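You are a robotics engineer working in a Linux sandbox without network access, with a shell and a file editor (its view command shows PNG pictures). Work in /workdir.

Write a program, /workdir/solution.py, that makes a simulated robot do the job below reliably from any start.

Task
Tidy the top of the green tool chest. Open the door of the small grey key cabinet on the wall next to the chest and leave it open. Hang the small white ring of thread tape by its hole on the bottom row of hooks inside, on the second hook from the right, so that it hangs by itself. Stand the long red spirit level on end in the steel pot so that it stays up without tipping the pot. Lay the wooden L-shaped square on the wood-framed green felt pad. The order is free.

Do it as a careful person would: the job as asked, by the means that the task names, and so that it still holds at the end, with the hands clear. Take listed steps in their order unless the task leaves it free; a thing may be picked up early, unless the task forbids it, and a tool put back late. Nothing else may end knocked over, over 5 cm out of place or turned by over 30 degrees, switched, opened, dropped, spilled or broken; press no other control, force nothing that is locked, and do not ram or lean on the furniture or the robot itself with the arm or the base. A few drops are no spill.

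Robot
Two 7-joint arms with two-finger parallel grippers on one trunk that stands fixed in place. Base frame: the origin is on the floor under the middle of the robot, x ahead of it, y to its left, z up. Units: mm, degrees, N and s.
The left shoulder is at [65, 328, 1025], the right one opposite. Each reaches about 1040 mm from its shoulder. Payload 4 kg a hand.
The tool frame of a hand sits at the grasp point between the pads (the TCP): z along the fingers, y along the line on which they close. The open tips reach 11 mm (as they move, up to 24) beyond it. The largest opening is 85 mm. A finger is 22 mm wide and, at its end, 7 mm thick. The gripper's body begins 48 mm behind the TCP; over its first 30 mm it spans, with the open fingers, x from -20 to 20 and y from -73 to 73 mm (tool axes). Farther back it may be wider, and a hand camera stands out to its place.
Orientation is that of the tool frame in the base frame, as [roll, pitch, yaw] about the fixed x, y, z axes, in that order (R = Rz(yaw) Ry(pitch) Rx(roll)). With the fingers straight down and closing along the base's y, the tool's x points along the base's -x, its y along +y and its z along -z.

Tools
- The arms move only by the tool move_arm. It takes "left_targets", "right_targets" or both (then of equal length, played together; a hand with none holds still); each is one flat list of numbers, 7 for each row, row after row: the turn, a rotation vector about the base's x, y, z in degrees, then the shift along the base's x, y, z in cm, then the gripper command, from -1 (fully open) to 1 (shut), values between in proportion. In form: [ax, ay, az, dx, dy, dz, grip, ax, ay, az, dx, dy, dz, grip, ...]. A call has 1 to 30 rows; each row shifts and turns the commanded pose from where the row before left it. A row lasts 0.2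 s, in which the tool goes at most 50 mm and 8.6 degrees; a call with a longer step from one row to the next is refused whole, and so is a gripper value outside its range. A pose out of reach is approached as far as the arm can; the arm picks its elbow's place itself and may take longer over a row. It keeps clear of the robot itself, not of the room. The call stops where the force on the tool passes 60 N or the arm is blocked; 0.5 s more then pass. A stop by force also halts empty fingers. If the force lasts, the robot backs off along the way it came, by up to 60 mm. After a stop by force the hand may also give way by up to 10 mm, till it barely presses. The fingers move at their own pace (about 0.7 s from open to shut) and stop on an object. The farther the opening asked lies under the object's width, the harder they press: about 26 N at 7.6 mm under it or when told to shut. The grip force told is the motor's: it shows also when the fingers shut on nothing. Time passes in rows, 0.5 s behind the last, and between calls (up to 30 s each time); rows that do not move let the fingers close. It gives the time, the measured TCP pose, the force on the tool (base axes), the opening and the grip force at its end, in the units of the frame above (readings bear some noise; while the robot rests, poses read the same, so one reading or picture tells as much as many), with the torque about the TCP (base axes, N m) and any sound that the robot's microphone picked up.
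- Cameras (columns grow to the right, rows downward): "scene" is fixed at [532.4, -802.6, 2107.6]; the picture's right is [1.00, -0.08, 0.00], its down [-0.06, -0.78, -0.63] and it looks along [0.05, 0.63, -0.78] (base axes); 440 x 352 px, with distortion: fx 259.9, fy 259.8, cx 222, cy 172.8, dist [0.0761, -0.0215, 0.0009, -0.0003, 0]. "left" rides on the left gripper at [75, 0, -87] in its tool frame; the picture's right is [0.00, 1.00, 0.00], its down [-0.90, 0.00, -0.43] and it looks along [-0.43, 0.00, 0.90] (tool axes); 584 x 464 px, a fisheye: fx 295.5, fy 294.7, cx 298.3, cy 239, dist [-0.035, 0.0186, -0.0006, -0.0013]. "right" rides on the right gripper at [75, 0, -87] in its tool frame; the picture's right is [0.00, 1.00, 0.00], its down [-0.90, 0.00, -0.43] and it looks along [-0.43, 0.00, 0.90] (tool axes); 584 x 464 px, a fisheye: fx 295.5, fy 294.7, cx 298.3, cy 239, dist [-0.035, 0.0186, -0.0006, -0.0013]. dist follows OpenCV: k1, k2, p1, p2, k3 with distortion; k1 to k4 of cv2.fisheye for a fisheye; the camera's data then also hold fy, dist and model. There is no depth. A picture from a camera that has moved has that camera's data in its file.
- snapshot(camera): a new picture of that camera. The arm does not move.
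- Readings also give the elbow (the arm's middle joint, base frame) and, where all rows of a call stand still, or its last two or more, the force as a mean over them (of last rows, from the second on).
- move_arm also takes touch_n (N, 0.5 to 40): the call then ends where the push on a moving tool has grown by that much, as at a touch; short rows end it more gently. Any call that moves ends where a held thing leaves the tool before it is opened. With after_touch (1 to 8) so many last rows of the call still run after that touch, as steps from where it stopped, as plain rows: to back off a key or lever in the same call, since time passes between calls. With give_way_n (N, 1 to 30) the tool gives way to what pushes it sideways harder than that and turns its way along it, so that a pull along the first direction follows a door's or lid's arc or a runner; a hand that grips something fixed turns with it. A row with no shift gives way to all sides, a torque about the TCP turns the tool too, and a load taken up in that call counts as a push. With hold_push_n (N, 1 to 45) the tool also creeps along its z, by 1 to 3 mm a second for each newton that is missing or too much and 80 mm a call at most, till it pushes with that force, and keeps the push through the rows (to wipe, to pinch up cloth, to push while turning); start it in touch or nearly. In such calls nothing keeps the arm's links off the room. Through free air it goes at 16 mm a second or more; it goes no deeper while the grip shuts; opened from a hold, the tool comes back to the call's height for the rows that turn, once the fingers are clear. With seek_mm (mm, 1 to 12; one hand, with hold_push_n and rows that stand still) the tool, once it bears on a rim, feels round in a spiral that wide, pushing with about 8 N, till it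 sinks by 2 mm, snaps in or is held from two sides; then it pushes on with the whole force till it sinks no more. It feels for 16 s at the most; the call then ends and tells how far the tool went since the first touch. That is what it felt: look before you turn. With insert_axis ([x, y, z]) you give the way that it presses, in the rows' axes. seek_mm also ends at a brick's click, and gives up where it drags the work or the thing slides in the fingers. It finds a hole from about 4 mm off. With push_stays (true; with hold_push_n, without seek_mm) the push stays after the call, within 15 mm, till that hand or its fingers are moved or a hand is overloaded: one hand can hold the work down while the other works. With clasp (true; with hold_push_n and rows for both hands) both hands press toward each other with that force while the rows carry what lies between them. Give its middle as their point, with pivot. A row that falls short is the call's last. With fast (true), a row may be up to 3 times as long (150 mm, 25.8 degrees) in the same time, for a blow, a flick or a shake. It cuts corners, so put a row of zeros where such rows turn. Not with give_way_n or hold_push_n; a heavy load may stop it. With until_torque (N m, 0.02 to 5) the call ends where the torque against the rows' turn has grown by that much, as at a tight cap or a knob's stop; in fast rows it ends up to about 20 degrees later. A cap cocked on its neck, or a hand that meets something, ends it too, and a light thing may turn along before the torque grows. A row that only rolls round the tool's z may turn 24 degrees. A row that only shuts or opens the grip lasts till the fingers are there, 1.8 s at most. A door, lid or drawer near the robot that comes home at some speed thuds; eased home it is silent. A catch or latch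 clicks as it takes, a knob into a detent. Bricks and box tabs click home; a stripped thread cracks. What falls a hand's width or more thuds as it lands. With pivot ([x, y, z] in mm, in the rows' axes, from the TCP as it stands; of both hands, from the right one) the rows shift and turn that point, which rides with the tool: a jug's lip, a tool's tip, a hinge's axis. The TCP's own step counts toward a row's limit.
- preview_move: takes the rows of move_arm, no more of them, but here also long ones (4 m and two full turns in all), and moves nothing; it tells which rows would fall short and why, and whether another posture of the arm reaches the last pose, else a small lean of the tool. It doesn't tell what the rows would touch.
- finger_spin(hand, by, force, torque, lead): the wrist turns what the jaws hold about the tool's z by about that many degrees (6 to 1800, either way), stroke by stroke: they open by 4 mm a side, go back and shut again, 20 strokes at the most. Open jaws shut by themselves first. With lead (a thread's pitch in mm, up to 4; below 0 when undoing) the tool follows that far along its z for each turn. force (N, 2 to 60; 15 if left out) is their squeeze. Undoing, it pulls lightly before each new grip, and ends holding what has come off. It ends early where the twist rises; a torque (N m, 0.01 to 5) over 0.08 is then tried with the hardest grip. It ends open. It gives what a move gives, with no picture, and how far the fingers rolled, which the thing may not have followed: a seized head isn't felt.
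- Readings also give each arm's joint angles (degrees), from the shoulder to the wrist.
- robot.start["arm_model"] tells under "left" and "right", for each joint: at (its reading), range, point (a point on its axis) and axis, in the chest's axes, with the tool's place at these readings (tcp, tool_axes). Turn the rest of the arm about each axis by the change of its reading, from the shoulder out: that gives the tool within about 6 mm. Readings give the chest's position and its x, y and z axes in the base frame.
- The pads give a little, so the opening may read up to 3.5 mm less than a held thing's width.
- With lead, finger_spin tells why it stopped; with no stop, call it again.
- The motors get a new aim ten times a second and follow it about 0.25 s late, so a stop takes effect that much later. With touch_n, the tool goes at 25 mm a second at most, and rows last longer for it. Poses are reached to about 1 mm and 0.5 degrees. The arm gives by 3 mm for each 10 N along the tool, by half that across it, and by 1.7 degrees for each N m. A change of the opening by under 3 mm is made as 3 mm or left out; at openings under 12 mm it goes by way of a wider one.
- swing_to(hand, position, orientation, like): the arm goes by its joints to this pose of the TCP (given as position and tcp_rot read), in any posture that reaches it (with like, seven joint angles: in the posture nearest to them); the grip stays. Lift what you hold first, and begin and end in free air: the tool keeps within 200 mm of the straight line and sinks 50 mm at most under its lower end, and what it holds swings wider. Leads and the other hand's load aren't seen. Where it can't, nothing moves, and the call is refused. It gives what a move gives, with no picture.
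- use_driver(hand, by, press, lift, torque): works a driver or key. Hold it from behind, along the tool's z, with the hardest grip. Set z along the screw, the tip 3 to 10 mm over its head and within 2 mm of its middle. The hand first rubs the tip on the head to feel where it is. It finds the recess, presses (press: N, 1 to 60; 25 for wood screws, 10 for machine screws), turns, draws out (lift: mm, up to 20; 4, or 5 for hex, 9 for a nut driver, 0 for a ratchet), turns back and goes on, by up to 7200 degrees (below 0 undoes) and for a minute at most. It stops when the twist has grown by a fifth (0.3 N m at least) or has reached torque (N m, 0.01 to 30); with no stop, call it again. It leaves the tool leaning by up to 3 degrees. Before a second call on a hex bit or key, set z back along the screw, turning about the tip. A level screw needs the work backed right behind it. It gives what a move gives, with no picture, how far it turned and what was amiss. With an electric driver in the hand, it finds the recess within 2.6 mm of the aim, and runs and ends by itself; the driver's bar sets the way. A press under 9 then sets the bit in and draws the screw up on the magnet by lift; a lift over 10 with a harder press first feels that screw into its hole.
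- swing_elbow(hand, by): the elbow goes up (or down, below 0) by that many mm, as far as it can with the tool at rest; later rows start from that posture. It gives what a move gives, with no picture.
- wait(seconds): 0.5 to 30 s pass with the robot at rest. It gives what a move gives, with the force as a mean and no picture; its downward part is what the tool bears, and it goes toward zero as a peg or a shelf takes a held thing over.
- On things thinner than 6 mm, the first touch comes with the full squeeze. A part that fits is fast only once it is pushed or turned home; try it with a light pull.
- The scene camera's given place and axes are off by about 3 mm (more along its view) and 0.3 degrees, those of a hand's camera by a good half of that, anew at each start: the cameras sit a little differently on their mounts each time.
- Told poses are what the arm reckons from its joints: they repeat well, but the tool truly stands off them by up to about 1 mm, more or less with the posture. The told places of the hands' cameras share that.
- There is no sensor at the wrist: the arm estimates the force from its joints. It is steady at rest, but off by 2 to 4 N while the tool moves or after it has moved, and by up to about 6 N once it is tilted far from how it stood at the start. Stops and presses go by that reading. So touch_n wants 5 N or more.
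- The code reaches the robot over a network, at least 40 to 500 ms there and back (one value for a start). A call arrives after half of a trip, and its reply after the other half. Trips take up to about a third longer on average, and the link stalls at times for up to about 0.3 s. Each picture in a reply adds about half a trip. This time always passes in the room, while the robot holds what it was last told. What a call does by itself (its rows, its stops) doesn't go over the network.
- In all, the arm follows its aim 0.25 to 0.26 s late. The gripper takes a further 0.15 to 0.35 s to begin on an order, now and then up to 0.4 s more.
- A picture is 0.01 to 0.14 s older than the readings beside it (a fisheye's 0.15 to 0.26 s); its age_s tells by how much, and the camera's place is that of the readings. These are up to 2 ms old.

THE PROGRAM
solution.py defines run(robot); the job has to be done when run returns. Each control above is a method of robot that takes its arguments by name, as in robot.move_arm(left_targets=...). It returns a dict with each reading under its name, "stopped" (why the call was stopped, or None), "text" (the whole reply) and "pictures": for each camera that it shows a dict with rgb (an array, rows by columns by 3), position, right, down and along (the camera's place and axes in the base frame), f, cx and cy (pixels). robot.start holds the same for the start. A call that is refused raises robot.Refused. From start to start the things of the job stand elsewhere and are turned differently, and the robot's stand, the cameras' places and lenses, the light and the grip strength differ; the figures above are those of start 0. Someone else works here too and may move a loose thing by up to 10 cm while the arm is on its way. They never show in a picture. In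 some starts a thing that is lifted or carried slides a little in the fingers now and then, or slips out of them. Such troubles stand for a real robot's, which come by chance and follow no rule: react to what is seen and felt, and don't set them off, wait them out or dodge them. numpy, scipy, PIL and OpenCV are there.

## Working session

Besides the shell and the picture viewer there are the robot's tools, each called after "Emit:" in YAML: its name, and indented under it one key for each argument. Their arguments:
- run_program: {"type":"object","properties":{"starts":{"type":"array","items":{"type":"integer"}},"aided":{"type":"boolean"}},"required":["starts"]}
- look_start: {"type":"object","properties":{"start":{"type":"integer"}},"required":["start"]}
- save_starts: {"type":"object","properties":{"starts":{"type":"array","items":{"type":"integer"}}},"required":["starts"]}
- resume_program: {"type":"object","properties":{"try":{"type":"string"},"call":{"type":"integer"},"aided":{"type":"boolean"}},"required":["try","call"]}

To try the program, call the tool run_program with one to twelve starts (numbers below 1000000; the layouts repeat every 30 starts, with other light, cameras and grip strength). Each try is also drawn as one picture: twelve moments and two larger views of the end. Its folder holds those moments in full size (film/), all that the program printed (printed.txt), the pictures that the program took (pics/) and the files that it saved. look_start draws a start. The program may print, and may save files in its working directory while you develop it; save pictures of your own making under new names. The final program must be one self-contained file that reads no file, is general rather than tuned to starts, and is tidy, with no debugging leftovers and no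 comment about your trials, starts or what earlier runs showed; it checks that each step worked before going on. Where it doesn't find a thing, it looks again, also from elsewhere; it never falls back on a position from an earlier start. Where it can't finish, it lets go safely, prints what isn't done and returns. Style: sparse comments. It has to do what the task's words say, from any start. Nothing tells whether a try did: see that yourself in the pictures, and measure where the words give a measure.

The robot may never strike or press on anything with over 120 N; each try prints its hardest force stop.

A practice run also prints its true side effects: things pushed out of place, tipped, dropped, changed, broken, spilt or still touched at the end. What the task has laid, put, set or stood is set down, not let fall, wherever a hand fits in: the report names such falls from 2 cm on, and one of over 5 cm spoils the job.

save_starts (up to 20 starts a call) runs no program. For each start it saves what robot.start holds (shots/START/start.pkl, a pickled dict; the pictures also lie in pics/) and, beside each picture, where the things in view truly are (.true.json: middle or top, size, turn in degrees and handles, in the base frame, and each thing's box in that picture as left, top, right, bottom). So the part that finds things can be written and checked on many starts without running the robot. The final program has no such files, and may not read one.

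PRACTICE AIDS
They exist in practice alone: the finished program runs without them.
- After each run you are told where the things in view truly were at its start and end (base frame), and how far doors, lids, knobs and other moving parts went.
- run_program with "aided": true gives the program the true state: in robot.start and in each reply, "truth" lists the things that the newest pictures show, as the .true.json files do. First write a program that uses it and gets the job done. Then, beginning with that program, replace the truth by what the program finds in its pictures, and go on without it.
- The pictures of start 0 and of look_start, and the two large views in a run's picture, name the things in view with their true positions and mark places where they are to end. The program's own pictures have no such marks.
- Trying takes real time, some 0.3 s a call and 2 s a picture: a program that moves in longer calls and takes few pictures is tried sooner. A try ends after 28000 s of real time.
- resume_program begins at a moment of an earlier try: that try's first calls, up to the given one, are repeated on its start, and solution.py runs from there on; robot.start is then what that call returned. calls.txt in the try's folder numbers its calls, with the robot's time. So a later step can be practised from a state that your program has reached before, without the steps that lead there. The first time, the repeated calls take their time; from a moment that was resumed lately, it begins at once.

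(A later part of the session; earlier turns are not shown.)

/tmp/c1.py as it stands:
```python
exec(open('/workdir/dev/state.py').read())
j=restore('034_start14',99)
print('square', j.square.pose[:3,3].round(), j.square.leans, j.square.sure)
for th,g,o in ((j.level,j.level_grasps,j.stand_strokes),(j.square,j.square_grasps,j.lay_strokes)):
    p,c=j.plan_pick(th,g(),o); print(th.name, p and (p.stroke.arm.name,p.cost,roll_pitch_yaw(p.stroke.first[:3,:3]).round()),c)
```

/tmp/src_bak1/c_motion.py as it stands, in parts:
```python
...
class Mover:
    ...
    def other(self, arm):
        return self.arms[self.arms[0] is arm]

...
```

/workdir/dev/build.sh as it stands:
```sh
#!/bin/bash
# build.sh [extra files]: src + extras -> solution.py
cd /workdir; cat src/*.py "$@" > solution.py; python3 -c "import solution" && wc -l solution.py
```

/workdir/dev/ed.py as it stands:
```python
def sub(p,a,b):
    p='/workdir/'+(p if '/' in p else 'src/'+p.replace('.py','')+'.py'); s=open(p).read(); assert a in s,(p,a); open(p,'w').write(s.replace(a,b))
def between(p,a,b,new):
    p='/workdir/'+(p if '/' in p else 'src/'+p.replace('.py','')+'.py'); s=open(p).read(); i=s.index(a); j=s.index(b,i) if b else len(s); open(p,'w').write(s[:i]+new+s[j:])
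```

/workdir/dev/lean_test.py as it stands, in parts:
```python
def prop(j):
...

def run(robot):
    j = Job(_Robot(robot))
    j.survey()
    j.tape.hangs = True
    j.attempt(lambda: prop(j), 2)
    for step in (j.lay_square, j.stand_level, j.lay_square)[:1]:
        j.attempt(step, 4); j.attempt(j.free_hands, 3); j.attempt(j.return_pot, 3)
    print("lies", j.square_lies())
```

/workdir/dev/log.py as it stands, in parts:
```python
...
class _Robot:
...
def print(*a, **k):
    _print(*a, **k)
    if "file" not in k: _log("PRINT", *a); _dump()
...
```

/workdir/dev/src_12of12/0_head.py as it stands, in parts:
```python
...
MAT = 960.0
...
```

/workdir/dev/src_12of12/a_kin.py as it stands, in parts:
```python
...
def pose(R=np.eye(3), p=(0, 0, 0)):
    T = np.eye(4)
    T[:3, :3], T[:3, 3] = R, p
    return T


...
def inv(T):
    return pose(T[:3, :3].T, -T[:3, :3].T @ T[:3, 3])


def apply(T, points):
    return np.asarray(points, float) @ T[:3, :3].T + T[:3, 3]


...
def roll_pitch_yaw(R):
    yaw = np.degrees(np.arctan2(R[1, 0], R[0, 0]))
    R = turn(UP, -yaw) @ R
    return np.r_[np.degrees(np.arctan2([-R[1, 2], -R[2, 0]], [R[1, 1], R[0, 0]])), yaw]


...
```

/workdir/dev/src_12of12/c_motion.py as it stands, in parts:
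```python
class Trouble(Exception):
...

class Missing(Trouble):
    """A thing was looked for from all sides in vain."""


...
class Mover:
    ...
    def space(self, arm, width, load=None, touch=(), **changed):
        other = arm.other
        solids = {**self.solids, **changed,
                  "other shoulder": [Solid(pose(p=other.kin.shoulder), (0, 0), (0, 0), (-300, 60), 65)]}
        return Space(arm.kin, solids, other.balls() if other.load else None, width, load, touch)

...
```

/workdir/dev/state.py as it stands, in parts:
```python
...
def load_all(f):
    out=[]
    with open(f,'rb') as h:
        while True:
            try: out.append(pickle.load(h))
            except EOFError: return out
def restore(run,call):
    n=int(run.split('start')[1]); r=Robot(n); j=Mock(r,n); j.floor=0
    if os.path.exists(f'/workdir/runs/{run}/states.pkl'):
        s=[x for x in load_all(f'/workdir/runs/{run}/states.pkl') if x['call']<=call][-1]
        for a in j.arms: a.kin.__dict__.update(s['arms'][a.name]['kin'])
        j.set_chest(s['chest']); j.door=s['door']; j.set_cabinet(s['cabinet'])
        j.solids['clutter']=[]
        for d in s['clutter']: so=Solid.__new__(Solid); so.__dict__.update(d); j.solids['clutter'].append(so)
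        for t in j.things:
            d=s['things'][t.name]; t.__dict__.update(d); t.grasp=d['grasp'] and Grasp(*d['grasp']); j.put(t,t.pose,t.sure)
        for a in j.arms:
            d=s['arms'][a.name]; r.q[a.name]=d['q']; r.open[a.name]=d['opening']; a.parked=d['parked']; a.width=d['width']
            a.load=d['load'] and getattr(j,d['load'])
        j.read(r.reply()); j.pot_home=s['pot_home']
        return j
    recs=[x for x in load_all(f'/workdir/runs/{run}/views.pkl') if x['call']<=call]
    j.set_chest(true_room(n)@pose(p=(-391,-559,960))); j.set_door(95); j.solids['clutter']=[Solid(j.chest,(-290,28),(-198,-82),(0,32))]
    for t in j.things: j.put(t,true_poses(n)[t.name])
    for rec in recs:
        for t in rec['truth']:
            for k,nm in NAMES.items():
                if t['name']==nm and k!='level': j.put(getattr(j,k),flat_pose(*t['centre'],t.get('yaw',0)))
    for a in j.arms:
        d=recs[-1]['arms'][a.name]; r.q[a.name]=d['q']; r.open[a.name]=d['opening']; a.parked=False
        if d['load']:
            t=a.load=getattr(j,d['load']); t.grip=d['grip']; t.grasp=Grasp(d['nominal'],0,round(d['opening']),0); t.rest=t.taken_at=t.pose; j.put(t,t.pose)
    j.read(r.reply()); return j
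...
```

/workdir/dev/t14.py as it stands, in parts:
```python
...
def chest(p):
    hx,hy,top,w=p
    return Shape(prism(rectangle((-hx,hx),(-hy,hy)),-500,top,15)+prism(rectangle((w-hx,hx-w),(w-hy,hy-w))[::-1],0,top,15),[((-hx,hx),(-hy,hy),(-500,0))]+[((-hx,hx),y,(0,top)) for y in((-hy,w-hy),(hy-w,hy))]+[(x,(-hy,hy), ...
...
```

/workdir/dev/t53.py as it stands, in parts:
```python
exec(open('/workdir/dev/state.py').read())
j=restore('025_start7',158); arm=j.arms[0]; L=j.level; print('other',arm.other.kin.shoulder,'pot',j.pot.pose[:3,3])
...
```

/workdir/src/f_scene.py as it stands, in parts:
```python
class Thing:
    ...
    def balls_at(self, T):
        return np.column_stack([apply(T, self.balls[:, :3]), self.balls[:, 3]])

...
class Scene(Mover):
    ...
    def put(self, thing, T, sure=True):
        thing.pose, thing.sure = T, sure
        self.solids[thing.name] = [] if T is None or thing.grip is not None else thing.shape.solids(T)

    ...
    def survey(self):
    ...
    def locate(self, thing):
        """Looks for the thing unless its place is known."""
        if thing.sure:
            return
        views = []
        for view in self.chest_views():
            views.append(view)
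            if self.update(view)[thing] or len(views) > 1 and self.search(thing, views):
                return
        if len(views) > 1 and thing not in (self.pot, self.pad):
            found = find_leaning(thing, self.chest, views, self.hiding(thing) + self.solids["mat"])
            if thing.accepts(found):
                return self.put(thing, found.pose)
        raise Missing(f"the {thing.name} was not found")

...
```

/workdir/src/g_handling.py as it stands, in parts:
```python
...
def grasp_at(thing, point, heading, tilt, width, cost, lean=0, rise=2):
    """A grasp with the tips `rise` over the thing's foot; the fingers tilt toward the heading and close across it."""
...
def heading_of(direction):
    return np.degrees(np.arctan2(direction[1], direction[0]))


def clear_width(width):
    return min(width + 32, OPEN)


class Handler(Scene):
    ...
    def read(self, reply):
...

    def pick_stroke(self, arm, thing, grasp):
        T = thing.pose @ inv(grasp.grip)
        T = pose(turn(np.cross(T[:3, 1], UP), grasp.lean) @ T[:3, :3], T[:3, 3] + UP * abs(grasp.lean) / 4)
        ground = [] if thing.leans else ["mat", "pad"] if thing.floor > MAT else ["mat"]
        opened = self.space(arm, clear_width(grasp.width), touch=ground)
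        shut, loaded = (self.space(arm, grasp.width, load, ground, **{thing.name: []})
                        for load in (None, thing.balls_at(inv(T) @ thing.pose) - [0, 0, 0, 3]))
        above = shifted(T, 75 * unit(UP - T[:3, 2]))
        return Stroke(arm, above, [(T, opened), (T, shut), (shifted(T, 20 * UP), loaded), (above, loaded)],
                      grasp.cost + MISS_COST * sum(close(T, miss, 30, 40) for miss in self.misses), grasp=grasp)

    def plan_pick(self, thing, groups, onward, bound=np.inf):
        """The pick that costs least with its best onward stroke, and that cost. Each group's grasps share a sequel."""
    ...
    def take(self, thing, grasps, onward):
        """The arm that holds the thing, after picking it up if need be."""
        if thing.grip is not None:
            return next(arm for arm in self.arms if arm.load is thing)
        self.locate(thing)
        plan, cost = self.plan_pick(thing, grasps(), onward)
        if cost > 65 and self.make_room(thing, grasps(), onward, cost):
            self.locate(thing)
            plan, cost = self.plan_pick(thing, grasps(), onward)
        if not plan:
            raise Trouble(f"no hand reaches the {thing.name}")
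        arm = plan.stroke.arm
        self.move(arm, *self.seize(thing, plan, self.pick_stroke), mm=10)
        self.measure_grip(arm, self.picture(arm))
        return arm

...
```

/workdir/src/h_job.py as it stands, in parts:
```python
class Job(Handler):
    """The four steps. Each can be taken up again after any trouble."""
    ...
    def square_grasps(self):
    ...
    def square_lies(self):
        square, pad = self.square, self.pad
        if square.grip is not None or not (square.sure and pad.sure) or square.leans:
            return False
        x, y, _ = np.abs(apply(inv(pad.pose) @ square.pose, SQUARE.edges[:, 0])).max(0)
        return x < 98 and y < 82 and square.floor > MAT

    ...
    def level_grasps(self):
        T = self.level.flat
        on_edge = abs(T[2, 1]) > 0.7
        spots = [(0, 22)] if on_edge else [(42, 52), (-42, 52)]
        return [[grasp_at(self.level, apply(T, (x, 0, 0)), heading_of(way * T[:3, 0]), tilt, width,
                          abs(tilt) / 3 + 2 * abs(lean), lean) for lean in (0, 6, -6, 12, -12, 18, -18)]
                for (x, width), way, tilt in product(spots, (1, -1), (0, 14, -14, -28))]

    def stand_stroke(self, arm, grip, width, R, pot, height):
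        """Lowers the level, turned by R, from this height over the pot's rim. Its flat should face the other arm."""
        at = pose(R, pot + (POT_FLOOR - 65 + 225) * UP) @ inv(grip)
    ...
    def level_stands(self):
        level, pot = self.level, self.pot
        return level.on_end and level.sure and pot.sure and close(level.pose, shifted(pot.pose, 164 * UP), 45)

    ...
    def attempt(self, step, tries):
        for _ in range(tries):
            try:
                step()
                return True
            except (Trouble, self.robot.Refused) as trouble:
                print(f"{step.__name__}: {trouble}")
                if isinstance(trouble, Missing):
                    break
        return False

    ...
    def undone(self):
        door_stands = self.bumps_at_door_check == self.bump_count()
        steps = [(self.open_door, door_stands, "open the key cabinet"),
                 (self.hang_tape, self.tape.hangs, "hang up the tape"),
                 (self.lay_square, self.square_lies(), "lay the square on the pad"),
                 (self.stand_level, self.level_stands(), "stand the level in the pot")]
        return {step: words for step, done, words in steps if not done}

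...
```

```bash
cd /workdir && export OMP_NUM_THREADS=1 OPENBLAS_NUM_THREADS=1 && cat > /tmp/e1.py <<'EOF'
exec(open('/workdir/dev/ed.py').read())
sub('g_handling','''        ground = [] if thing.leans else ["mat", "pad"] if thing.floor > MAT else ["mat"]
        opened = self.space(arm, clear_width(grasp.width), touch=ground)
        shut, loaded = (self.space(arm, grasp.width, load, ground, **{thing.name: []})
                        for load in (None, thing.balls_at(inv(T) @ thing.pose) - [0, 0, 0, 3]))
''','''        ground = [] if thing.leans else ["mat", "pad"] if thing.floor > MAT else ["mat"]
        propped = [other.name for other in self.things if other.pose is not None and other.leans and not other.on_end]
        opened = self.space(arm, clear_width(grasp.width), touch=ground)
        shut = self.space(arm, grasp.width, None, ground, **{thing.name: []})
        loaded = self.space(arm, grasp.width, thing.balls_at(inv(T) @ thing.pose) - [0, 0, 0, 3], ground + propped,
                            **{thing.name: []})
''')
sub('g_handling','''        if not plan:
            raise Trouble(f"no hand reaches the {thing.name}")
''','''        if not plan:
            thing.sure = False
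            raise Impasse(f"no hand reaches the {thing.name}")
''')
sub('c_motion','''class Missing(Trouble):
    """A thing was looked for from all sides in vain."""''','''class Impasse(Trouble):
    """Trying again makes sense only once something else has changed."""''')
sub('f_scene','raise Missing(','raise Impasse(')
sub('h_job','isinstance(trouble, Missing)','isinstance(trouble, Impasse)')
EOF
python3 /tmp/e1.py && grep -n Missing src/*.py dev/mock.py dev/log.py; dev/build.sh && python3 /tmp/c1.py
```

```text
1905 solution.py
square [ 656. -338. 1011.] True True
level ('right', np.float64(46.16523098368032), array([-174.,   -0., -135.])) 60.200384791867876
square None inf
```

```bash
cd /workdir && export OMP_NUM_THREADS=1 OPENBLAS_NUM_THREADS=1 && cat > /tmp/c2.py <<'EOF'
exec(open('/workdir/dev/state.py').read())
rel=[]
for run in ('034_start26','034_start7','034_start14'):
    for s in load_all(f'/workdir/runs/{run}/states.pkl'):
        d=s['things']['square']
        if d['pose'] is not None and d['grip'] is None and np.abs(d['pose'][2,:3]).max()<.99:
            rel.append(inv(s['chest'])@d['pose']); break
part=int(sys.argv[1])
for run in ('034_start26','034_start7','034_start14'):
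    j=restore(run,8)
    lv=apply(inv(j.chest),j.level.pose[:3,3])
    for k,T in enumerate(rel):
        out=[]
        for dx in (-90,-60,-30,0,30,60,90)[part::2]:
            P=T.copy(); P[0,3]=lv[0]+dx
            j.put(j.square,j.chest@P)
            a=j.plan_pick(j.square,j.square_grasps(),j.lay_strokes)[0]
            b=a or j.plan_pick(j.level,j.level_grasps(),j.stand_strokes)[0]
            out.append(f"{dx}:{'sq' if a else 'lv' if b else 'NONE'}")
        print(run,k,*out,flush=True)
EOF
(timeout 550 python3 /tmp/c2.py 0 > /tmp/c2_0.txt 2>&1 &) ; timeout 550 python3 /tmp/c2.py 1 > /tmp/c2_1.txt 2>&1; sleep 25; cat /tmp/c2_0.txt /tmp/c2_1.txt
```

```text
034_start26 0 -90:NONE -30:NONE 30:NONE 90:NONE
034_start26 1 -90:NONE -30:NONE 30:NONE 90:NONE
034_start26 2 -90:NONE -30:NONE 30:NONE 90:NONE
034_start7 0 -90:sq -30:sq 30:sq 90:lv
034_start7 1 -90:sq -30:sq 30:sq 90:lv
034_start7 2 -90:lv -30:lv 30:NONE 90:lv
034_start14 0 -90:sq -30:sq 30:sq 90:sq
034_start14 1 -90:sq -30:sq 30:sq 90:lv
034_start14 2 -90:lv -30:lv 30:NONE 90:lv
034_start26 0 -60:NONE 0:NONE 60:NONE
034_start26 1 -60:NONE 0:NONE 60:NONE
034_start26 2 -60:NONE 0:NONE 60:NONE
034_start7 0 -60:sq 0:sq 60:NONE
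034_start7 1 -60:sq 0:sq 60:lv
034_start7 2 -60:lv 0:NONE 60:NONE
034_start14 0 -60:sq 0:sq 60:sq
034_start14 1 -60:sq 0:sq 60:sq
034_start14 2 -60:lv 0:NONE 60:NONE
```

```bash
cd /workdir && export OMP_NUM_THREADS=1 OPENBLAS_NUM_THREADS=1 && cat > /tmp/e2.py <<'EOF'
exec(open('/workdir/dev/ed.py').read())
sub('g_handling','''        propped = [other.name for other in self.things if other.pose is not None and other.leans and not other.on_end]
''','')
sub('g_handling','''        loaded = self.space(arm, grasp.width, thing.balls_at(inv(T) @ thing.pose) - [0, 0, 0, 3], ground + propped,
                            **{thing.name: []})
''','''        load = thing.balls_at(inv(T) @ thing.pose) - [0, 0, 0, 3]
        loaded = self.space(arm, grasp.width, load, ground + self.propped(), **{thing.name: []})
''')
sub('g_handling','''    def pick_stroke(self''','''    def propped(self):
        """The names of the things that lie askew. They may slide off what is lifted from under them."""
        return [thing.name for thing in self.things
                if thing.pose is not None and thing.leans and not (thing.on_end or thing.hangs)]

    def pick_stroke(self''')
sub('h_job','''        T = self.level.flat
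        on_edge = abs(T[2, 1]) > 0.7
        spots = [(0, 22)] if on_edge else [(42, 52), (-42, 52)]
        return [[grasp_at(self.level, apply(T, (x, 0, 0)), heading_of(way * T[:3, 0]), tilt, width,
                          abs(tilt) / 3 + 2 * abs(lean), lean) for lean in (0, 6, -6, 12, -12, 18, -18)]
                for (x, width), way, tilt in product(spots, (1, -1), (0, 14, -14, -28))]
''','''        T = self.level.flat
        if abs(T[2, 1]) > 0.7:
            width, spots = 22, [(0, 0)] + [(42, 30), (-42, 30)] * bool(self.propped())
        else:
            width, spots = 52, [(42, 0), (-42, 0)]
        return [[grasp_at(self.level, apply(T, (x, 0, 0)), heading_of(way * T[:3, 0]), tilt, width,
                          cost + abs(tilt) / 3 + 2 * abs(lean), lean) for lean in (0, 6, -6, 12, -12, 18, -18)]
                for (x, cost), way, tilt in product(spots, (1, -1), (0, 14, -14, -28))]
''')
EOF
python3 /tmp/e2.py && dev/build.sh && sed -i "s/j=restore(run,8)/j=restore(run,8); j.solids['clutter']=[Solid(j.chest,(-290,28),(-198,-82),(0,32))]/" /tmp/c2.py && ( (timeout 550 python3 /tmp/c2.py 0 > /tmp/c2_0.txt 2>&1 &) ; timeout 550 python3 /tmp/c2.py 1 > /tmp/c2_1.txt 2>&1; sleep 25; cat /tmp/c2_0.txt /tmp/c2_1.txt)
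```

```text
1911 solution.py
034_start26 0 -90:sq -30:sq 30:sq 90:sq
034_start26 1 -90:sq -30:sq 30:sq 90:lv
034_start26 2 -90:lv -30:lv 30:lv 90:lv
034_start7 0 -90:sq -30:sq 30:sq 90:lv
034_start7 1 -90:sq -30:sq 30:sq 90:lv
034_start7 2 -90:lv -30:lv 30:lv 90:lv
034_start14 0 -90:sq -30:sq 30:sq 90:sq
034_start14 1 -90:sq -30:sq 30:sq 90:lv
034_start26 0 -60:sq 0:sq 60:sq
034_start26 1 -60:sq 0:sq 60:sq
034_start26 2 -60:lv 0:lv 60:lv
034_start7 0 -60:sq 0:sq 60:lv
034_start7 1 -60:sq 0:sq 60:lv
034_start7 2 -60:lv 0:lv 60:lv
034_start14 0 -60:sq 0:sq 60:sq
034_start14 1 -60:sq 0:sq 60:sq
034_start14 2 -60:lv 0:lv 60:lv
```

```bash
cd /workdir && python3 - <<'EOF'
s=open('/workdir/dev/lean_test.py').read()
i=s.index('def run(robot):')
s=s[:i]+'''def run(robot):
    j = Job(_Robot(robot))
    j.survey()
    j.tape.hangs = True
    j.attempt(lambda: prop(j), 2)
    sg, lg = j.square_grasps, j.level_grasps
    j.square_grasps = lambda: [] if j.square.leans else sg()
    j.level_grasps = lambda: [g for g in lg() if g[0].cost >= 30] or lg()
    for step in (j.lay_square, j.stand_level) * 3:
        if step in j.undone():
            j.attempt(step, 4); j.attempt(j.free_hands, 3); j.attempt(j.return_pot, 3)
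    print("lies", j.square_lies(), "stands", j.level_stands())
'''
open('/workdir/dev/lean_test.py','w').write(s)
EOF
dev/build.sh dev/log.py dev/lean_test.py
```

```text
2037 solution.py
```

Emit:
run_program:
  starts: [14,7,26]
  aided: true

```text
start 14: the program ran to its end; ended at 322 s after 124 calls; force stops 0; side effects: none; picture: runs/035_start14/film.png
truly, at the start (base frame, mm): key cabinet door middle [791.0, 267.0, 1480.0], turned to 0.0 degrees (shut 0.0, open 105.0); thread tape middle [863.0, -71.0, 968.0], turned 45.0 degrees; spirit level middle [718.0, -357.0, 986.0], turned 45.0 degrees; stick pot middle [796.0, -144.0, 1025.0], turned -165.0 degrees; clamping square middle [672.0, -210.0, 969.0], turned -51.0 degrees; felted display panel middle [963.0, -308.0, 969.0], turned -50.0 degrees; top left locker door middle [196.0, -621.0, 1357.0], turned to 0.0 degrees (shut 0.0, open 105.0); first aid cabinet door middle [416.0, 557.0, 1480.0], turned to 0.0 degrees (shut 0.0, open 105.0)
truly, at the end (base frame, mm): key cabinet door middle [791.0, 267.0, 1480.0], turned to 0.0 degrees (shut 0.0, open 105.0); thread tape middle [863.0, -71.0, 968.0], turned 45.0 degrees; spirit level middle [797.0, -142.0, 1189.0], turned 92.0 degrees; stick pot middle [797.0, -142.0, 1025.0], turned -156.0 degrees; clamping square middle [991.0, -289.0, 987.0], turned -5.0 degrees; felted display panel middle [963.0, -308.0, 969.0], turned -50.0 degrees; hammer middle [799.0, -488.0, 976.0], turned 45.0 degrees; top tool cabinet drawer middle [729.0, -234.0, 872.0], slid to 0.0 (shut 0.0, open 375.0); second tool cabinet drawer middle [729.0, -234.0, 779.0], slid to 0.0 (shut 0.0, open 375.0)
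truly, parts that move: key cabinet door turns from 0 (shut) to 105 (open) degrees: 0 at the start, 0 to 0 on the way, 0 at the end; top left locker door turns from 0 (shut) to 105 (open) degrees: 0 at the start, 0 to 0 on the way, 0 at the end; first aid cabinet door turns from 0 (shut) to 105 (open) degrees: 0 at the start, 0 to 0 on the way, 0 at the end; top tool cabinet drawer slides from 0 (shut) to 375 (open) mm: 0 at the start, 0 to 0 on the way, 0 at the end; second tool cabinet drawer slides from 0 (shut) to 375 (open) mm: 0 at the start, 0 to 0 on the way, 0 at the end; third tool cabinet drawer slides from 0 (shut) to 375 (open) mm: 0 at the start, 0 to 0 on the way, 0 at the end; fourth tool cabinet drawer slides from 0 (shut) to 375 (open) mm: 0 at the start, 0 to 0 on the way, 0 at the end
propped
lay_square: no hand reaches the square
lay_square: the right arm has no room for its next move
lies True stands True

start 7: the program ran to its end; ended at 341 s after 136 calls; force stops 0; side effects: none; picture: runs/035_start7/film.png
truly, at the start (base frame, mm): key cabinet door middle [321.0, 798.0, 1480.0], turned to 0.0 degrees (shut 0.0, open 105.0); thread tape middle [610.0, 610.0, 968.0], turned 90.0 degrees; spirit level middle [710.0, 305.0, 986.0], turned 90.0 degrees; stick pot middle [632.0, 467.0, 1025.0], turned -176.0 degrees; clamping square middle [586.0, 339.0, 969.0], turned -69.0 degrees; felted display panel middle [831.0, 623.0, 969.0], turned 70.0 degrees; top left locker door middle [528.0, -251.0, 1357.0], turned to 0.0 degrees (shut 0.0, open 105.0); top middle locker door middle [528.0, -551.0, 1357.0], turned to 0.0 degrees (shut 0.0, open 105.0); top tool cabinet drawer middle [631.0, 400.0, 872.0], slid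 to 0.0 (shut 0.0, open 375.0); second tool cabinet drawer middle [631.0, 400.0, 779.0], slid to 0.0 (shut 0.0, open 375.0)
truly, at the end (base frame, mm): key cabinet door middle [321.0, 798.0, 1480.0], turned to 0.0 degrees (shut 0.0, open 105.0); thread tape middle [610.0, 610.0, 968.0], turned 90.0 degrees; spirit level middle [632.0, 463.0, 1189.0], turned -117.0 degrees; stick pot middle [631.0, 464.0, 1025.0], turned -176.0 degrees; clamping square middle [851.0, 614.0, 987.0], turned -80.0 degrees; felted display panel middle [831.0, 623.0, 969.0], turned 70.0 degrees; hammer middle [860.0, 270.0, 976.0], turned 90.0 degrees; top tool cabinet drawer middle [631.0, 400.0, 872.0], slid to 0.0 (shut 0.0, open 375.0); second tool cabinet drawer middle [631.0, 400.0, 779.0], slid to 0.0 (shut 0.0, open 375.0)
truly, parts that move: key cabinet door turns from 0 (shut) to 105 (open) degrees: 0 at the start, 0 to 0 on the way, 0 at the end; top left locker door turns from 0 (shut) to 105 (open) degrees: 0 at the start, 0 to 0 on the way, 0 at the end; top middle locker door turns from 0 (shut) to 105 (open) degrees: 0 at the start, 0 to 0 on the way, 0 at the end; top tool cabinet drawer slides from 0 (shut) to 375 (open) mm: 0 at the start, 0 to 0 on the way, 0 at the end; second tool cabinet drawer slides from 0 (shut) to 375 (open) mm: 0 at the start, 0 to 0 on the way, 0 at the end; third tool cabinet drawer slides from 0 (shut) to 375 (open) mm: 0 at the start, 0 to 0 on the way, 0 at the end; fourth tool cabinet drawer slides from 0 (shut) to 375 (open) mm: 0 at the start, 0 to 0 on the way, 0 at the end; top right locker door turns from 0 (shut) to 105 (open) degrees: 0 at the start, 0 to 0 on the way, 0 at the end
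<lambda>: the square slipped out of the fingers
<lambda>: the square has moved
lay_square: the square slipped out of the fingers
lay_square: no hand reaches the square
lay_square: no hand reaches the square
lies True stands True

start 26: the program ran to its end; ended at 384 s after 156 calls; force stops 0; side effects: none; picture: runs/035_start26/film.png
truly, at the start (base frame, mm): key cabinet door middle [791.0, 337.0, 1480.0], turned to 0.0 degrees (shut 0.0, open 105.0); thread tape middle [863.0, 0.0, 968.0], turned 45.0 degrees; spirit level middle [718.0, -286.0, 986.0], turned 45.0 degrees; stick pot middle [809.0, -78.0, 1025.0], turned -8.0 degrees; clamping square middle [637.0, -190.0, 969.0], turned 99.0 degrees; felted display panel middle [981.0, -223.0, 969.0], turned 143.0 degrees; top left locker door middle [196.0, -550.0, 1357.0], turned to 0.0 degrees (shut 0.0, open 105.0)
truly, at the end (base frame, mm): key cabinet door middle [791.0, 337.0, 1480.0], turned to 0.0 degrees (shut 0.0, open 105.0); thread tape middle [863.0, 0.0, 968.0], turned 45.0 degrees; spirit level middle [808.0, -77.0, 1189.0], turned -27.0 degrees; stick pot middle [809.0, -77.0, 1025.0], turned -8.0 degrees; clamping square middle [977.0, -220.0, 987.0], turned 63.0 degrees; felted display panel middle [981.0, -223.0, 969.0], turned 143.0 degrees; hammer middle [799.0, -417.0, 976.0], turned 45.0 degrees; top tool cabinet drawer middle [729.0, -163.0, 872.0], slid to 0.0 (shut 0.0, open 375.0); second tool cabinet drawer middle [729.0, -163.0, 779.0], slid to 0.0 (shut 0.0, open 375.0)
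truly, parts that move: key cabinet door turns from 0 (shut) to 105 (open) degrees: 0 at the start, 0 to 0 on the way, 0 at the end; top left locker door turns from 0 (shut) to 105 (open) degrees: 0 at the start, 0 to 0 on the way, 0 at the end; first aid cabinet door turns from 0 (shut) to 105 (open) degrees: 0 at the start, 0 to 0 on the way, 0 at the end; top tool cabinet drawer slides from 0 (shut) to 375 (open) mm: 0 at the start, 0 to 0 on the way, 0 at the end; second tool cabinet drawer slides from 0 (shut) to 375 (open) mm: 0 at the start, 0 to 0 on the way, 0 at the end; third tool cabinet drawer slides from 0 (shut) to 375 (open) mm: 0 at the start, 0 to 0 on the way, 0 at the end; fourth tool cabinet drawer slides from 0 (shut) to 375 (open) mm: 0 at the start, 0 to 0 on the way, 0 at the end
propped
lay_square: no hand reaches the square
lay_square: the square slipped out of the fingers
lay_square: the square slipped out of the fingers
lies True stands True
```

```bash
cd /workdir && for s in 26 7 14; do echo "== $s"; grep -E "TRUE (held|square)|PLAN (seize|set_aside|carry)|PRINT" runs/035_start$s/log.txt | cut -c1-130 | awk '!(/TRUE held/ && ++n>3) {print} !/TRUE held/{n=0}' | head -40; done
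```

```text
== 26
[ 14.6 c6]     TRUE square [ 637. -190.  969.] 99.0 0
[ 46.9 c10] PLAN seize<take right 27 [ 608.1 -240.1 1051.2] [-180.   -55.     9.1] tilt 55 lean 0
[ 65.3 c22]     TRUE held square in tool [-11.3 -44.7  10. ] [ 603. -195. 1036.] 99.0 0
[ 74.7 c27] PRINT propped
[ 80.9 c31]     TRUE square [ 648. -264.  980.] 83.0 39
[130.7 c46] PRINT lay_square: no hand reaches the square
[160.5 c47] PLAN seize<take right 139 [ 736.9 -280.7 1065.1] [ 159.8   26.5 -144.1] tilt 33 lean 18
[178.9 c59]     TRUE held level in tool [ 35.3   0.1 -11.3] [ 712. -305. 1058.] 45.0 18
[178.9 c59]     TRUE square [ 646. -263.  982.] 76.0 51
[178.9 c59] PLAN carry<stand_level right 26 [ 802.1  -82.5 1320.9] [-180.  -62.   50.] 
[208.3 c69]     TRUE held level in tool [42.6  0.4  8.3] [ 820.  -62. 1354.] -131.0 73
[208.3 c69]     TRUE square [ 645. -262.  969.] 88.0 0
[215.3 c72]     TRUE held level in tool [36.7  0.1 10.5] [ 809.  -77. 1331.] -135.0 89
[217.8 c75]     TRUE held level in tool [36.1  0.1 11.1] [ 807.  -77. 1337.] 52.0 90
[220.2 c78]     TRUE held level in tool [36.9  0.  10.7] [ 808.  -79. 1337.] 50.0 90
[251.4 c89] PLAN seize<take right 23 [ 610.2 -311.3 1051.2] [180.  -55.   -2.1] tilt 55 lean 0
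[271.9 c100] PRINT lay_square: the square slipped out of the fingers
[281.1 c105]     TRUE square [ 632. -261.  969.] 89.0 0
[291.3 c106] PLAN seize<take right 31 [ 595.3 -305.7 1051.2] [180.  -55.   -0.2] tilt 55 lean 0
[309.6 c118]     TRUE held square in tool [-12.2 -45.1  10.2] [ 597. -260. 1035.] 89.0 0
[309.6 c118] PLAN carry<lay_square right 105 [ 901.2 -233.8 1110.6] [180.  -55.  -26.1] 
[313.5 c119] PRINT lay_square: the square slipped out of the fingers
[317.8 c122]     TRUE square [ 663. -242.  969.] 93.0 0
[327.1 c123] PLAN seize<take right 26 [ 629.  -288.3 1051.2] [180.  -55.    3.2] tilt 55 lean 0
[345.3 c135]     TRUE held square in tool [-11.2 -44.7   9.6] [ 628. -243. 1037.] 93.0 0
[345.3 c135] PLAN carry<lay_square right 104 [ 902.1 -234.2 1109. ] [-180.   -55.   -26.2] 
[356.8 c141]     TRUE held square in tool [-13.5 -44.7  12. ] [ 924. -195. 1091.] 64.0 1
[363.5 c145]     TRUE held square in tool [-13.6 -44.8  11.9] [ 924. -195. 1091.] 64.0 1
[371.9 c149]     TRUE held square in tool [-13.3 -45.5  12.2] [ 976. -220. 1013.] 64.0 1
[384.3 c156]     TRUE square [ 977. -220.  987.] 63.0 0
[384.3 c156] PRINT lies True stands True
== 7
[ 12.0 c5]     TRUE square [586. 339. 969.] -69.0 0
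[ 31.5 c6] PLAN seize<take left 28 [ 534.5  365.1 1059.4] [-180.   -35.    21.4] tilt 35 lean 0
[ 45.5 c15] PRINT <lambda>: the square slipped out of the fingers
[ 61.3 c20] PLAN seize<take left 28 [ 535.8  364.4 1059.4] [180.  -35.   21.5] tilt 35 lean 0
[ 71.5 c27]     TRUE square [632. 292. 969.] -64.0 0
[ 74.8 c28] PRINT <lambda>: the square has moved
[ 74.8 c28] PLAN seize<take left 19 [ 593.2  322.  1055.9] [180.  -45.   25.8] tilt 45 lean 0
[ 95.0 c39]     TRUE held square in tool [-18.1  44.6   8.1] [ 607.  280. 1037.] -64.0 2
[ 95.0 c39] PLAN carry<lay_square left 17 [ 795.3  624.4 1112.8] [180.  -45.   39.8] 
[ 97.9 c40] PRINT lay_square: the square slipped out of the fingers
[103.7 c44]     TRUE square [ 703.  363. 1029.] -57.0 48
[159.5 c60] PRINT lay_square: no hand reaches the square
[191.6 c61] PLAN seize<take left 80 [ 704.9  249.9 1065.4] [167.6 -13.7  92.7] tilt 18 lean 12
[208.9 c73]     TRUE held level in tool [42.   0.5 14.4] [ 705.  296. 1060.] 90.0 12
[208.9 c73]     TRUE square [665. 364. 969.] -44.0 0
[208.9 c73] PLAN carry<stand_level left 18 [ 629.2  466.6 1400.3] [180.  76. 170.] 
[242.9 c83]     TRUE held level in tool [42.1  0.7 15.5] [ 634.  466. 1356.] -128.0 90
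[247.4 c86]     TRUE held level in tool [42.   0.  14.7] [ 632.  468. 1336.] -52.0 90
[249.9 c89]     TRUE held level in tool [42.4  0.4 15.3] [ 631.  465. 1338.] 51.0 90
[276.3 c102] PRINT lay_square: no hand reaches the square
[296.1 c109] PLAN seize<take left 36 [ 602.   359.3 1055.9] [180. -45.  46.] tilt 45 lean 0
[311.5 c120]     TRUE held square in tool [-0.  44.8 25.3] [ 645.  343. 1038.] -44.0 1
[311.5 c120] PLAN carry<lay_square left 26 [ 781.3  648.9 1115.7] [180.  -45.   10.2] 
[325.5 c126]     TRUE held square in tool [-1.8 44.5 26.3] [ 806.  608. 1096.] -80.0 3
[328.6 c129]     TRUE held square in tool [-1.9 44.2 25.7] [ 851.  615. 1012.] -80.0 4
[340.6 c136]     TRUE square [851. 614. 987.] -80.0 0
[340.6 c136] PRINT lies True stands True
== 14
[ 14.5 c6]     TRUE square [ 672. -210.  969.] -51.0 0
[ 32.4 c7] PLAN seize<take right 33 [ 619.  -214.5 1051.2] [-180.   -55.   -50.9] tilt 55 lean 0
[ 48.3 c18]     TRUE held square in tool [-14.9 -45.4   5.5] [ 651. -183. 1036.] -51.0 0
[ 58.9 c23] PRINT propped
[ 65.7 c27]     TRUE square [ 652. -339. 1009.] -8.0 46
[118.0 c42] PRINT lay_square: no hand reaches the square
[145.6 c43] PLAN seize<take right 84 [ 739.4 -320.  1065. ] [-162.    -0.  -134.9] tilt 18 lean -18
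[163.9 c55]     TRUE held level in tool [42.9 -0.1  3.2] [ 711. -350. 1061.] 45.0 18
[163.9 c55]     TRUE square [ 626. -332. 1020.] -5.0 76
[163.9 c55] PLAN carry<stand_level right 12 [ 793.5 -146.3 1397.8] [-90.3  90.  -40.3] 
[184.7 c62]     TRUE held level in tool [43.3 -0.2  3. ] [ 796. -144. 1354.] -115.0 90
[184.7 c62]     TRUE square [ 683. -334.  969.] -3.0 0
[189.6 c65]     TRUE held level in tool [43.5 -0.2  3.3] [ 795. -143. 1337.] 56.0 90
[196.6 c69]     TRUE held level in tool [42.8  0.3  3. ] [ 796. -143. 1303.] 25.0 90
[243.1 c85] PLAN seize<take right 39 [ 651.7 -379.1 1051.2] [-180.   -55.    -3.4] tilt 55 lean 0
[258.9 c91] PRINT lay_square: the right arm has no room for its next move
[258.9 c91] PLAN seize<take right 26 [ 650.5 -377.2 1051.2] [180.  -55.   -3.1] tilt 55 lean 0
[287.1 c105]     TRUE held square in tool [-16.4 -45.4   5.8] [ 648. -331. 1034.] -3.0 1
[287.1 c105] PLAN carry<lay_square right 22 [ 935.1 -327.5 1107.9] [-180.   -55.    -5.4] 
[294.0 c109]     TRUE held square in tool [-16.2 -45.1   6.3] [ 935. -282. 1091.] -5.0 0
[301.8 c113]     TRUE held square in tool [-16.1 -45.1   6.3] [ 935. -282. 1091.] -5.0 0
[310.4 c117]     TRUE held square in tool [-16.4 -45.7   6. ] [ 991. -288. 1009.] -5.0 0
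[322.3 c124]     TRUE square [ 991. -289.  987.] -5.0 0
[322.3 c124] PRINT lies True stands True
```

```bash
cd /workdir && awk '/c7[3-9]\]|c[89][0-9]\]|c10[0-9]\]/' runs/035_start7/log.txt | grep -E "SQUARE|square|PIC|PRINT" | cut -c1-140 | head -50; export OMP_NUM_THREADS=1; cat > /tmp/c3.py <<'EOF'
exec(open('/workdir/dev/state.py').read())
for s in load_all('/workdir/runs/035_start7/states.pkl'):
    d=s['things']['square']
    if s['call']>58 and d['pose'] is not None: print(s['call'],d['sure'],d['pose'][:3,3].round(),roll_pitch_yaw(d['pose'][:3,:3]).round())
EOF
python3 /tmp/c3.py
```

```text
[208.9 c73]   PIC 73 left picture<take
[208.9 c73]     TRUE square [665. 364. 969.] -44.0 0
[242.9 c83]   PIC 83 right picture<aim_level
[242.9 c83]   search square [665.8 367.8 968.8] [ -0.   -0.  -43.8]
[247.4 c86]   PIC 86 right picture<aim_level
[247.4 c86]     fit SQUARE sighting<update 0.78 76 d [ 0.  -0.1  0. ] [ 0.  0. -0.]
[249.9 c89]   PIC 89 right picture<aim_level
[249.9 c89]     fit SQUARE sighting<update 0.78 76 d [-0.  0.  0.] [0. 0. 0.]
[252.4 c92]   PIC 92 right picture<aim_level
[252.4 c92]     fit SQUARE sighting<update 0.79 77 d [0. 0. 0.] [ 0.  0. -0.]
[259.4 c96]   PIC 96 right picture<stand_level
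[259.4 c96]     fit SQUARE sighting<update 0.78 76 d [ 0. -0.  0.] [ 0.  0. -0.]
[276.3 c102]   PIC 102 right picture<stand_level
[276.3 c102]     fit SQUARE sighting<update 0.77 73 d [-0.2  0.1  0. ] [0.  0.  0.1]
[276.3 c102] PRINT lay_square: no hand reaches the square
[291.6 c108]   PIC 108 left picture<chest_views
[291.6 c108]     fit SQUARE sighting<update 1.00 111 d [ 1.9 -5.4  0. ] [ 0.   0.  -0.4]
60 False [ 705.  362. 1029.] [ 37. -31. -56.]
61 False [ 705.  362. 1029.] [ 37. -31. -56.]
73 True [ 705.  363. 1029.] [ 37. -31. -57.]
75 True [ 705.  363. 1029.] [ 37. -31. -57.]
102 False [666. 368. 969.] [ -0.  -0. -44.]
102 False [666. 368. 969.] [ -0.  -0. -44.]
109 True [668. 362. 969.] [ -0.  -0. -44.]
120 True [ 646.  344. 1038.] [  0.  -0. -45.]
136 True [854. 614. 987.] [ -0.  -0. -80.]
```

```bash
cd /workdir && export OMP_NUM_THREADS=1 OPENBLAS_NUM_THREADS=1 && dev/build.sh && cp solution.py dev/solution_v2.py; awk 'length>120' solution.py | wc -l; grep -nE "pickle|open\(|truth|_log|TODO|start [0-9]" solution.py; grep -n "#" solution.py; python3 -m pyflakes solution.py 2>&1 | head; timeout 500 python3 dev/mock.py 19 2>&1 | tail -5
```

```text
1911 solution.py
0
30:# Balls along the arm: the two joints they lie between, the share of the way, and the radius with a margin.
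33:# The robot's own beam, mast and head, in the trunk's frame.
678:# How an edge looks: a step down to the outside, a step either way, a bright line, a line of either shade.
771:# The level's x runs along it, its y toward the notch of its middle vial, its z through its thickness.
776:# The chest's origin is the middle of its mat; its y points out of its drawer side.
782:# The key cabinet's origin is the middle of its hinge; its x points into the wall, its y to the left.
798:# What stands round the chest, in its frame: three walls, the floor with its bins, lockers, the first aid cabinet.
1313:# A way to hold a thing: its pose in the tool frame, a sideways lean of the hand, and the width gripped.
python3.13: No module named pyflakes
19 The job is done.
     look:l22 look:l11 pull:l29 look:l17 tape[t35 l0] seiz:l11 carr:l31 square[t55 l0] seiz:l22 carr:l20 hy60 level[t0 l-18] seiz:l69 carr:l44 stan:r37 tw1111 | calls 70 sim 147 cpu 43
```

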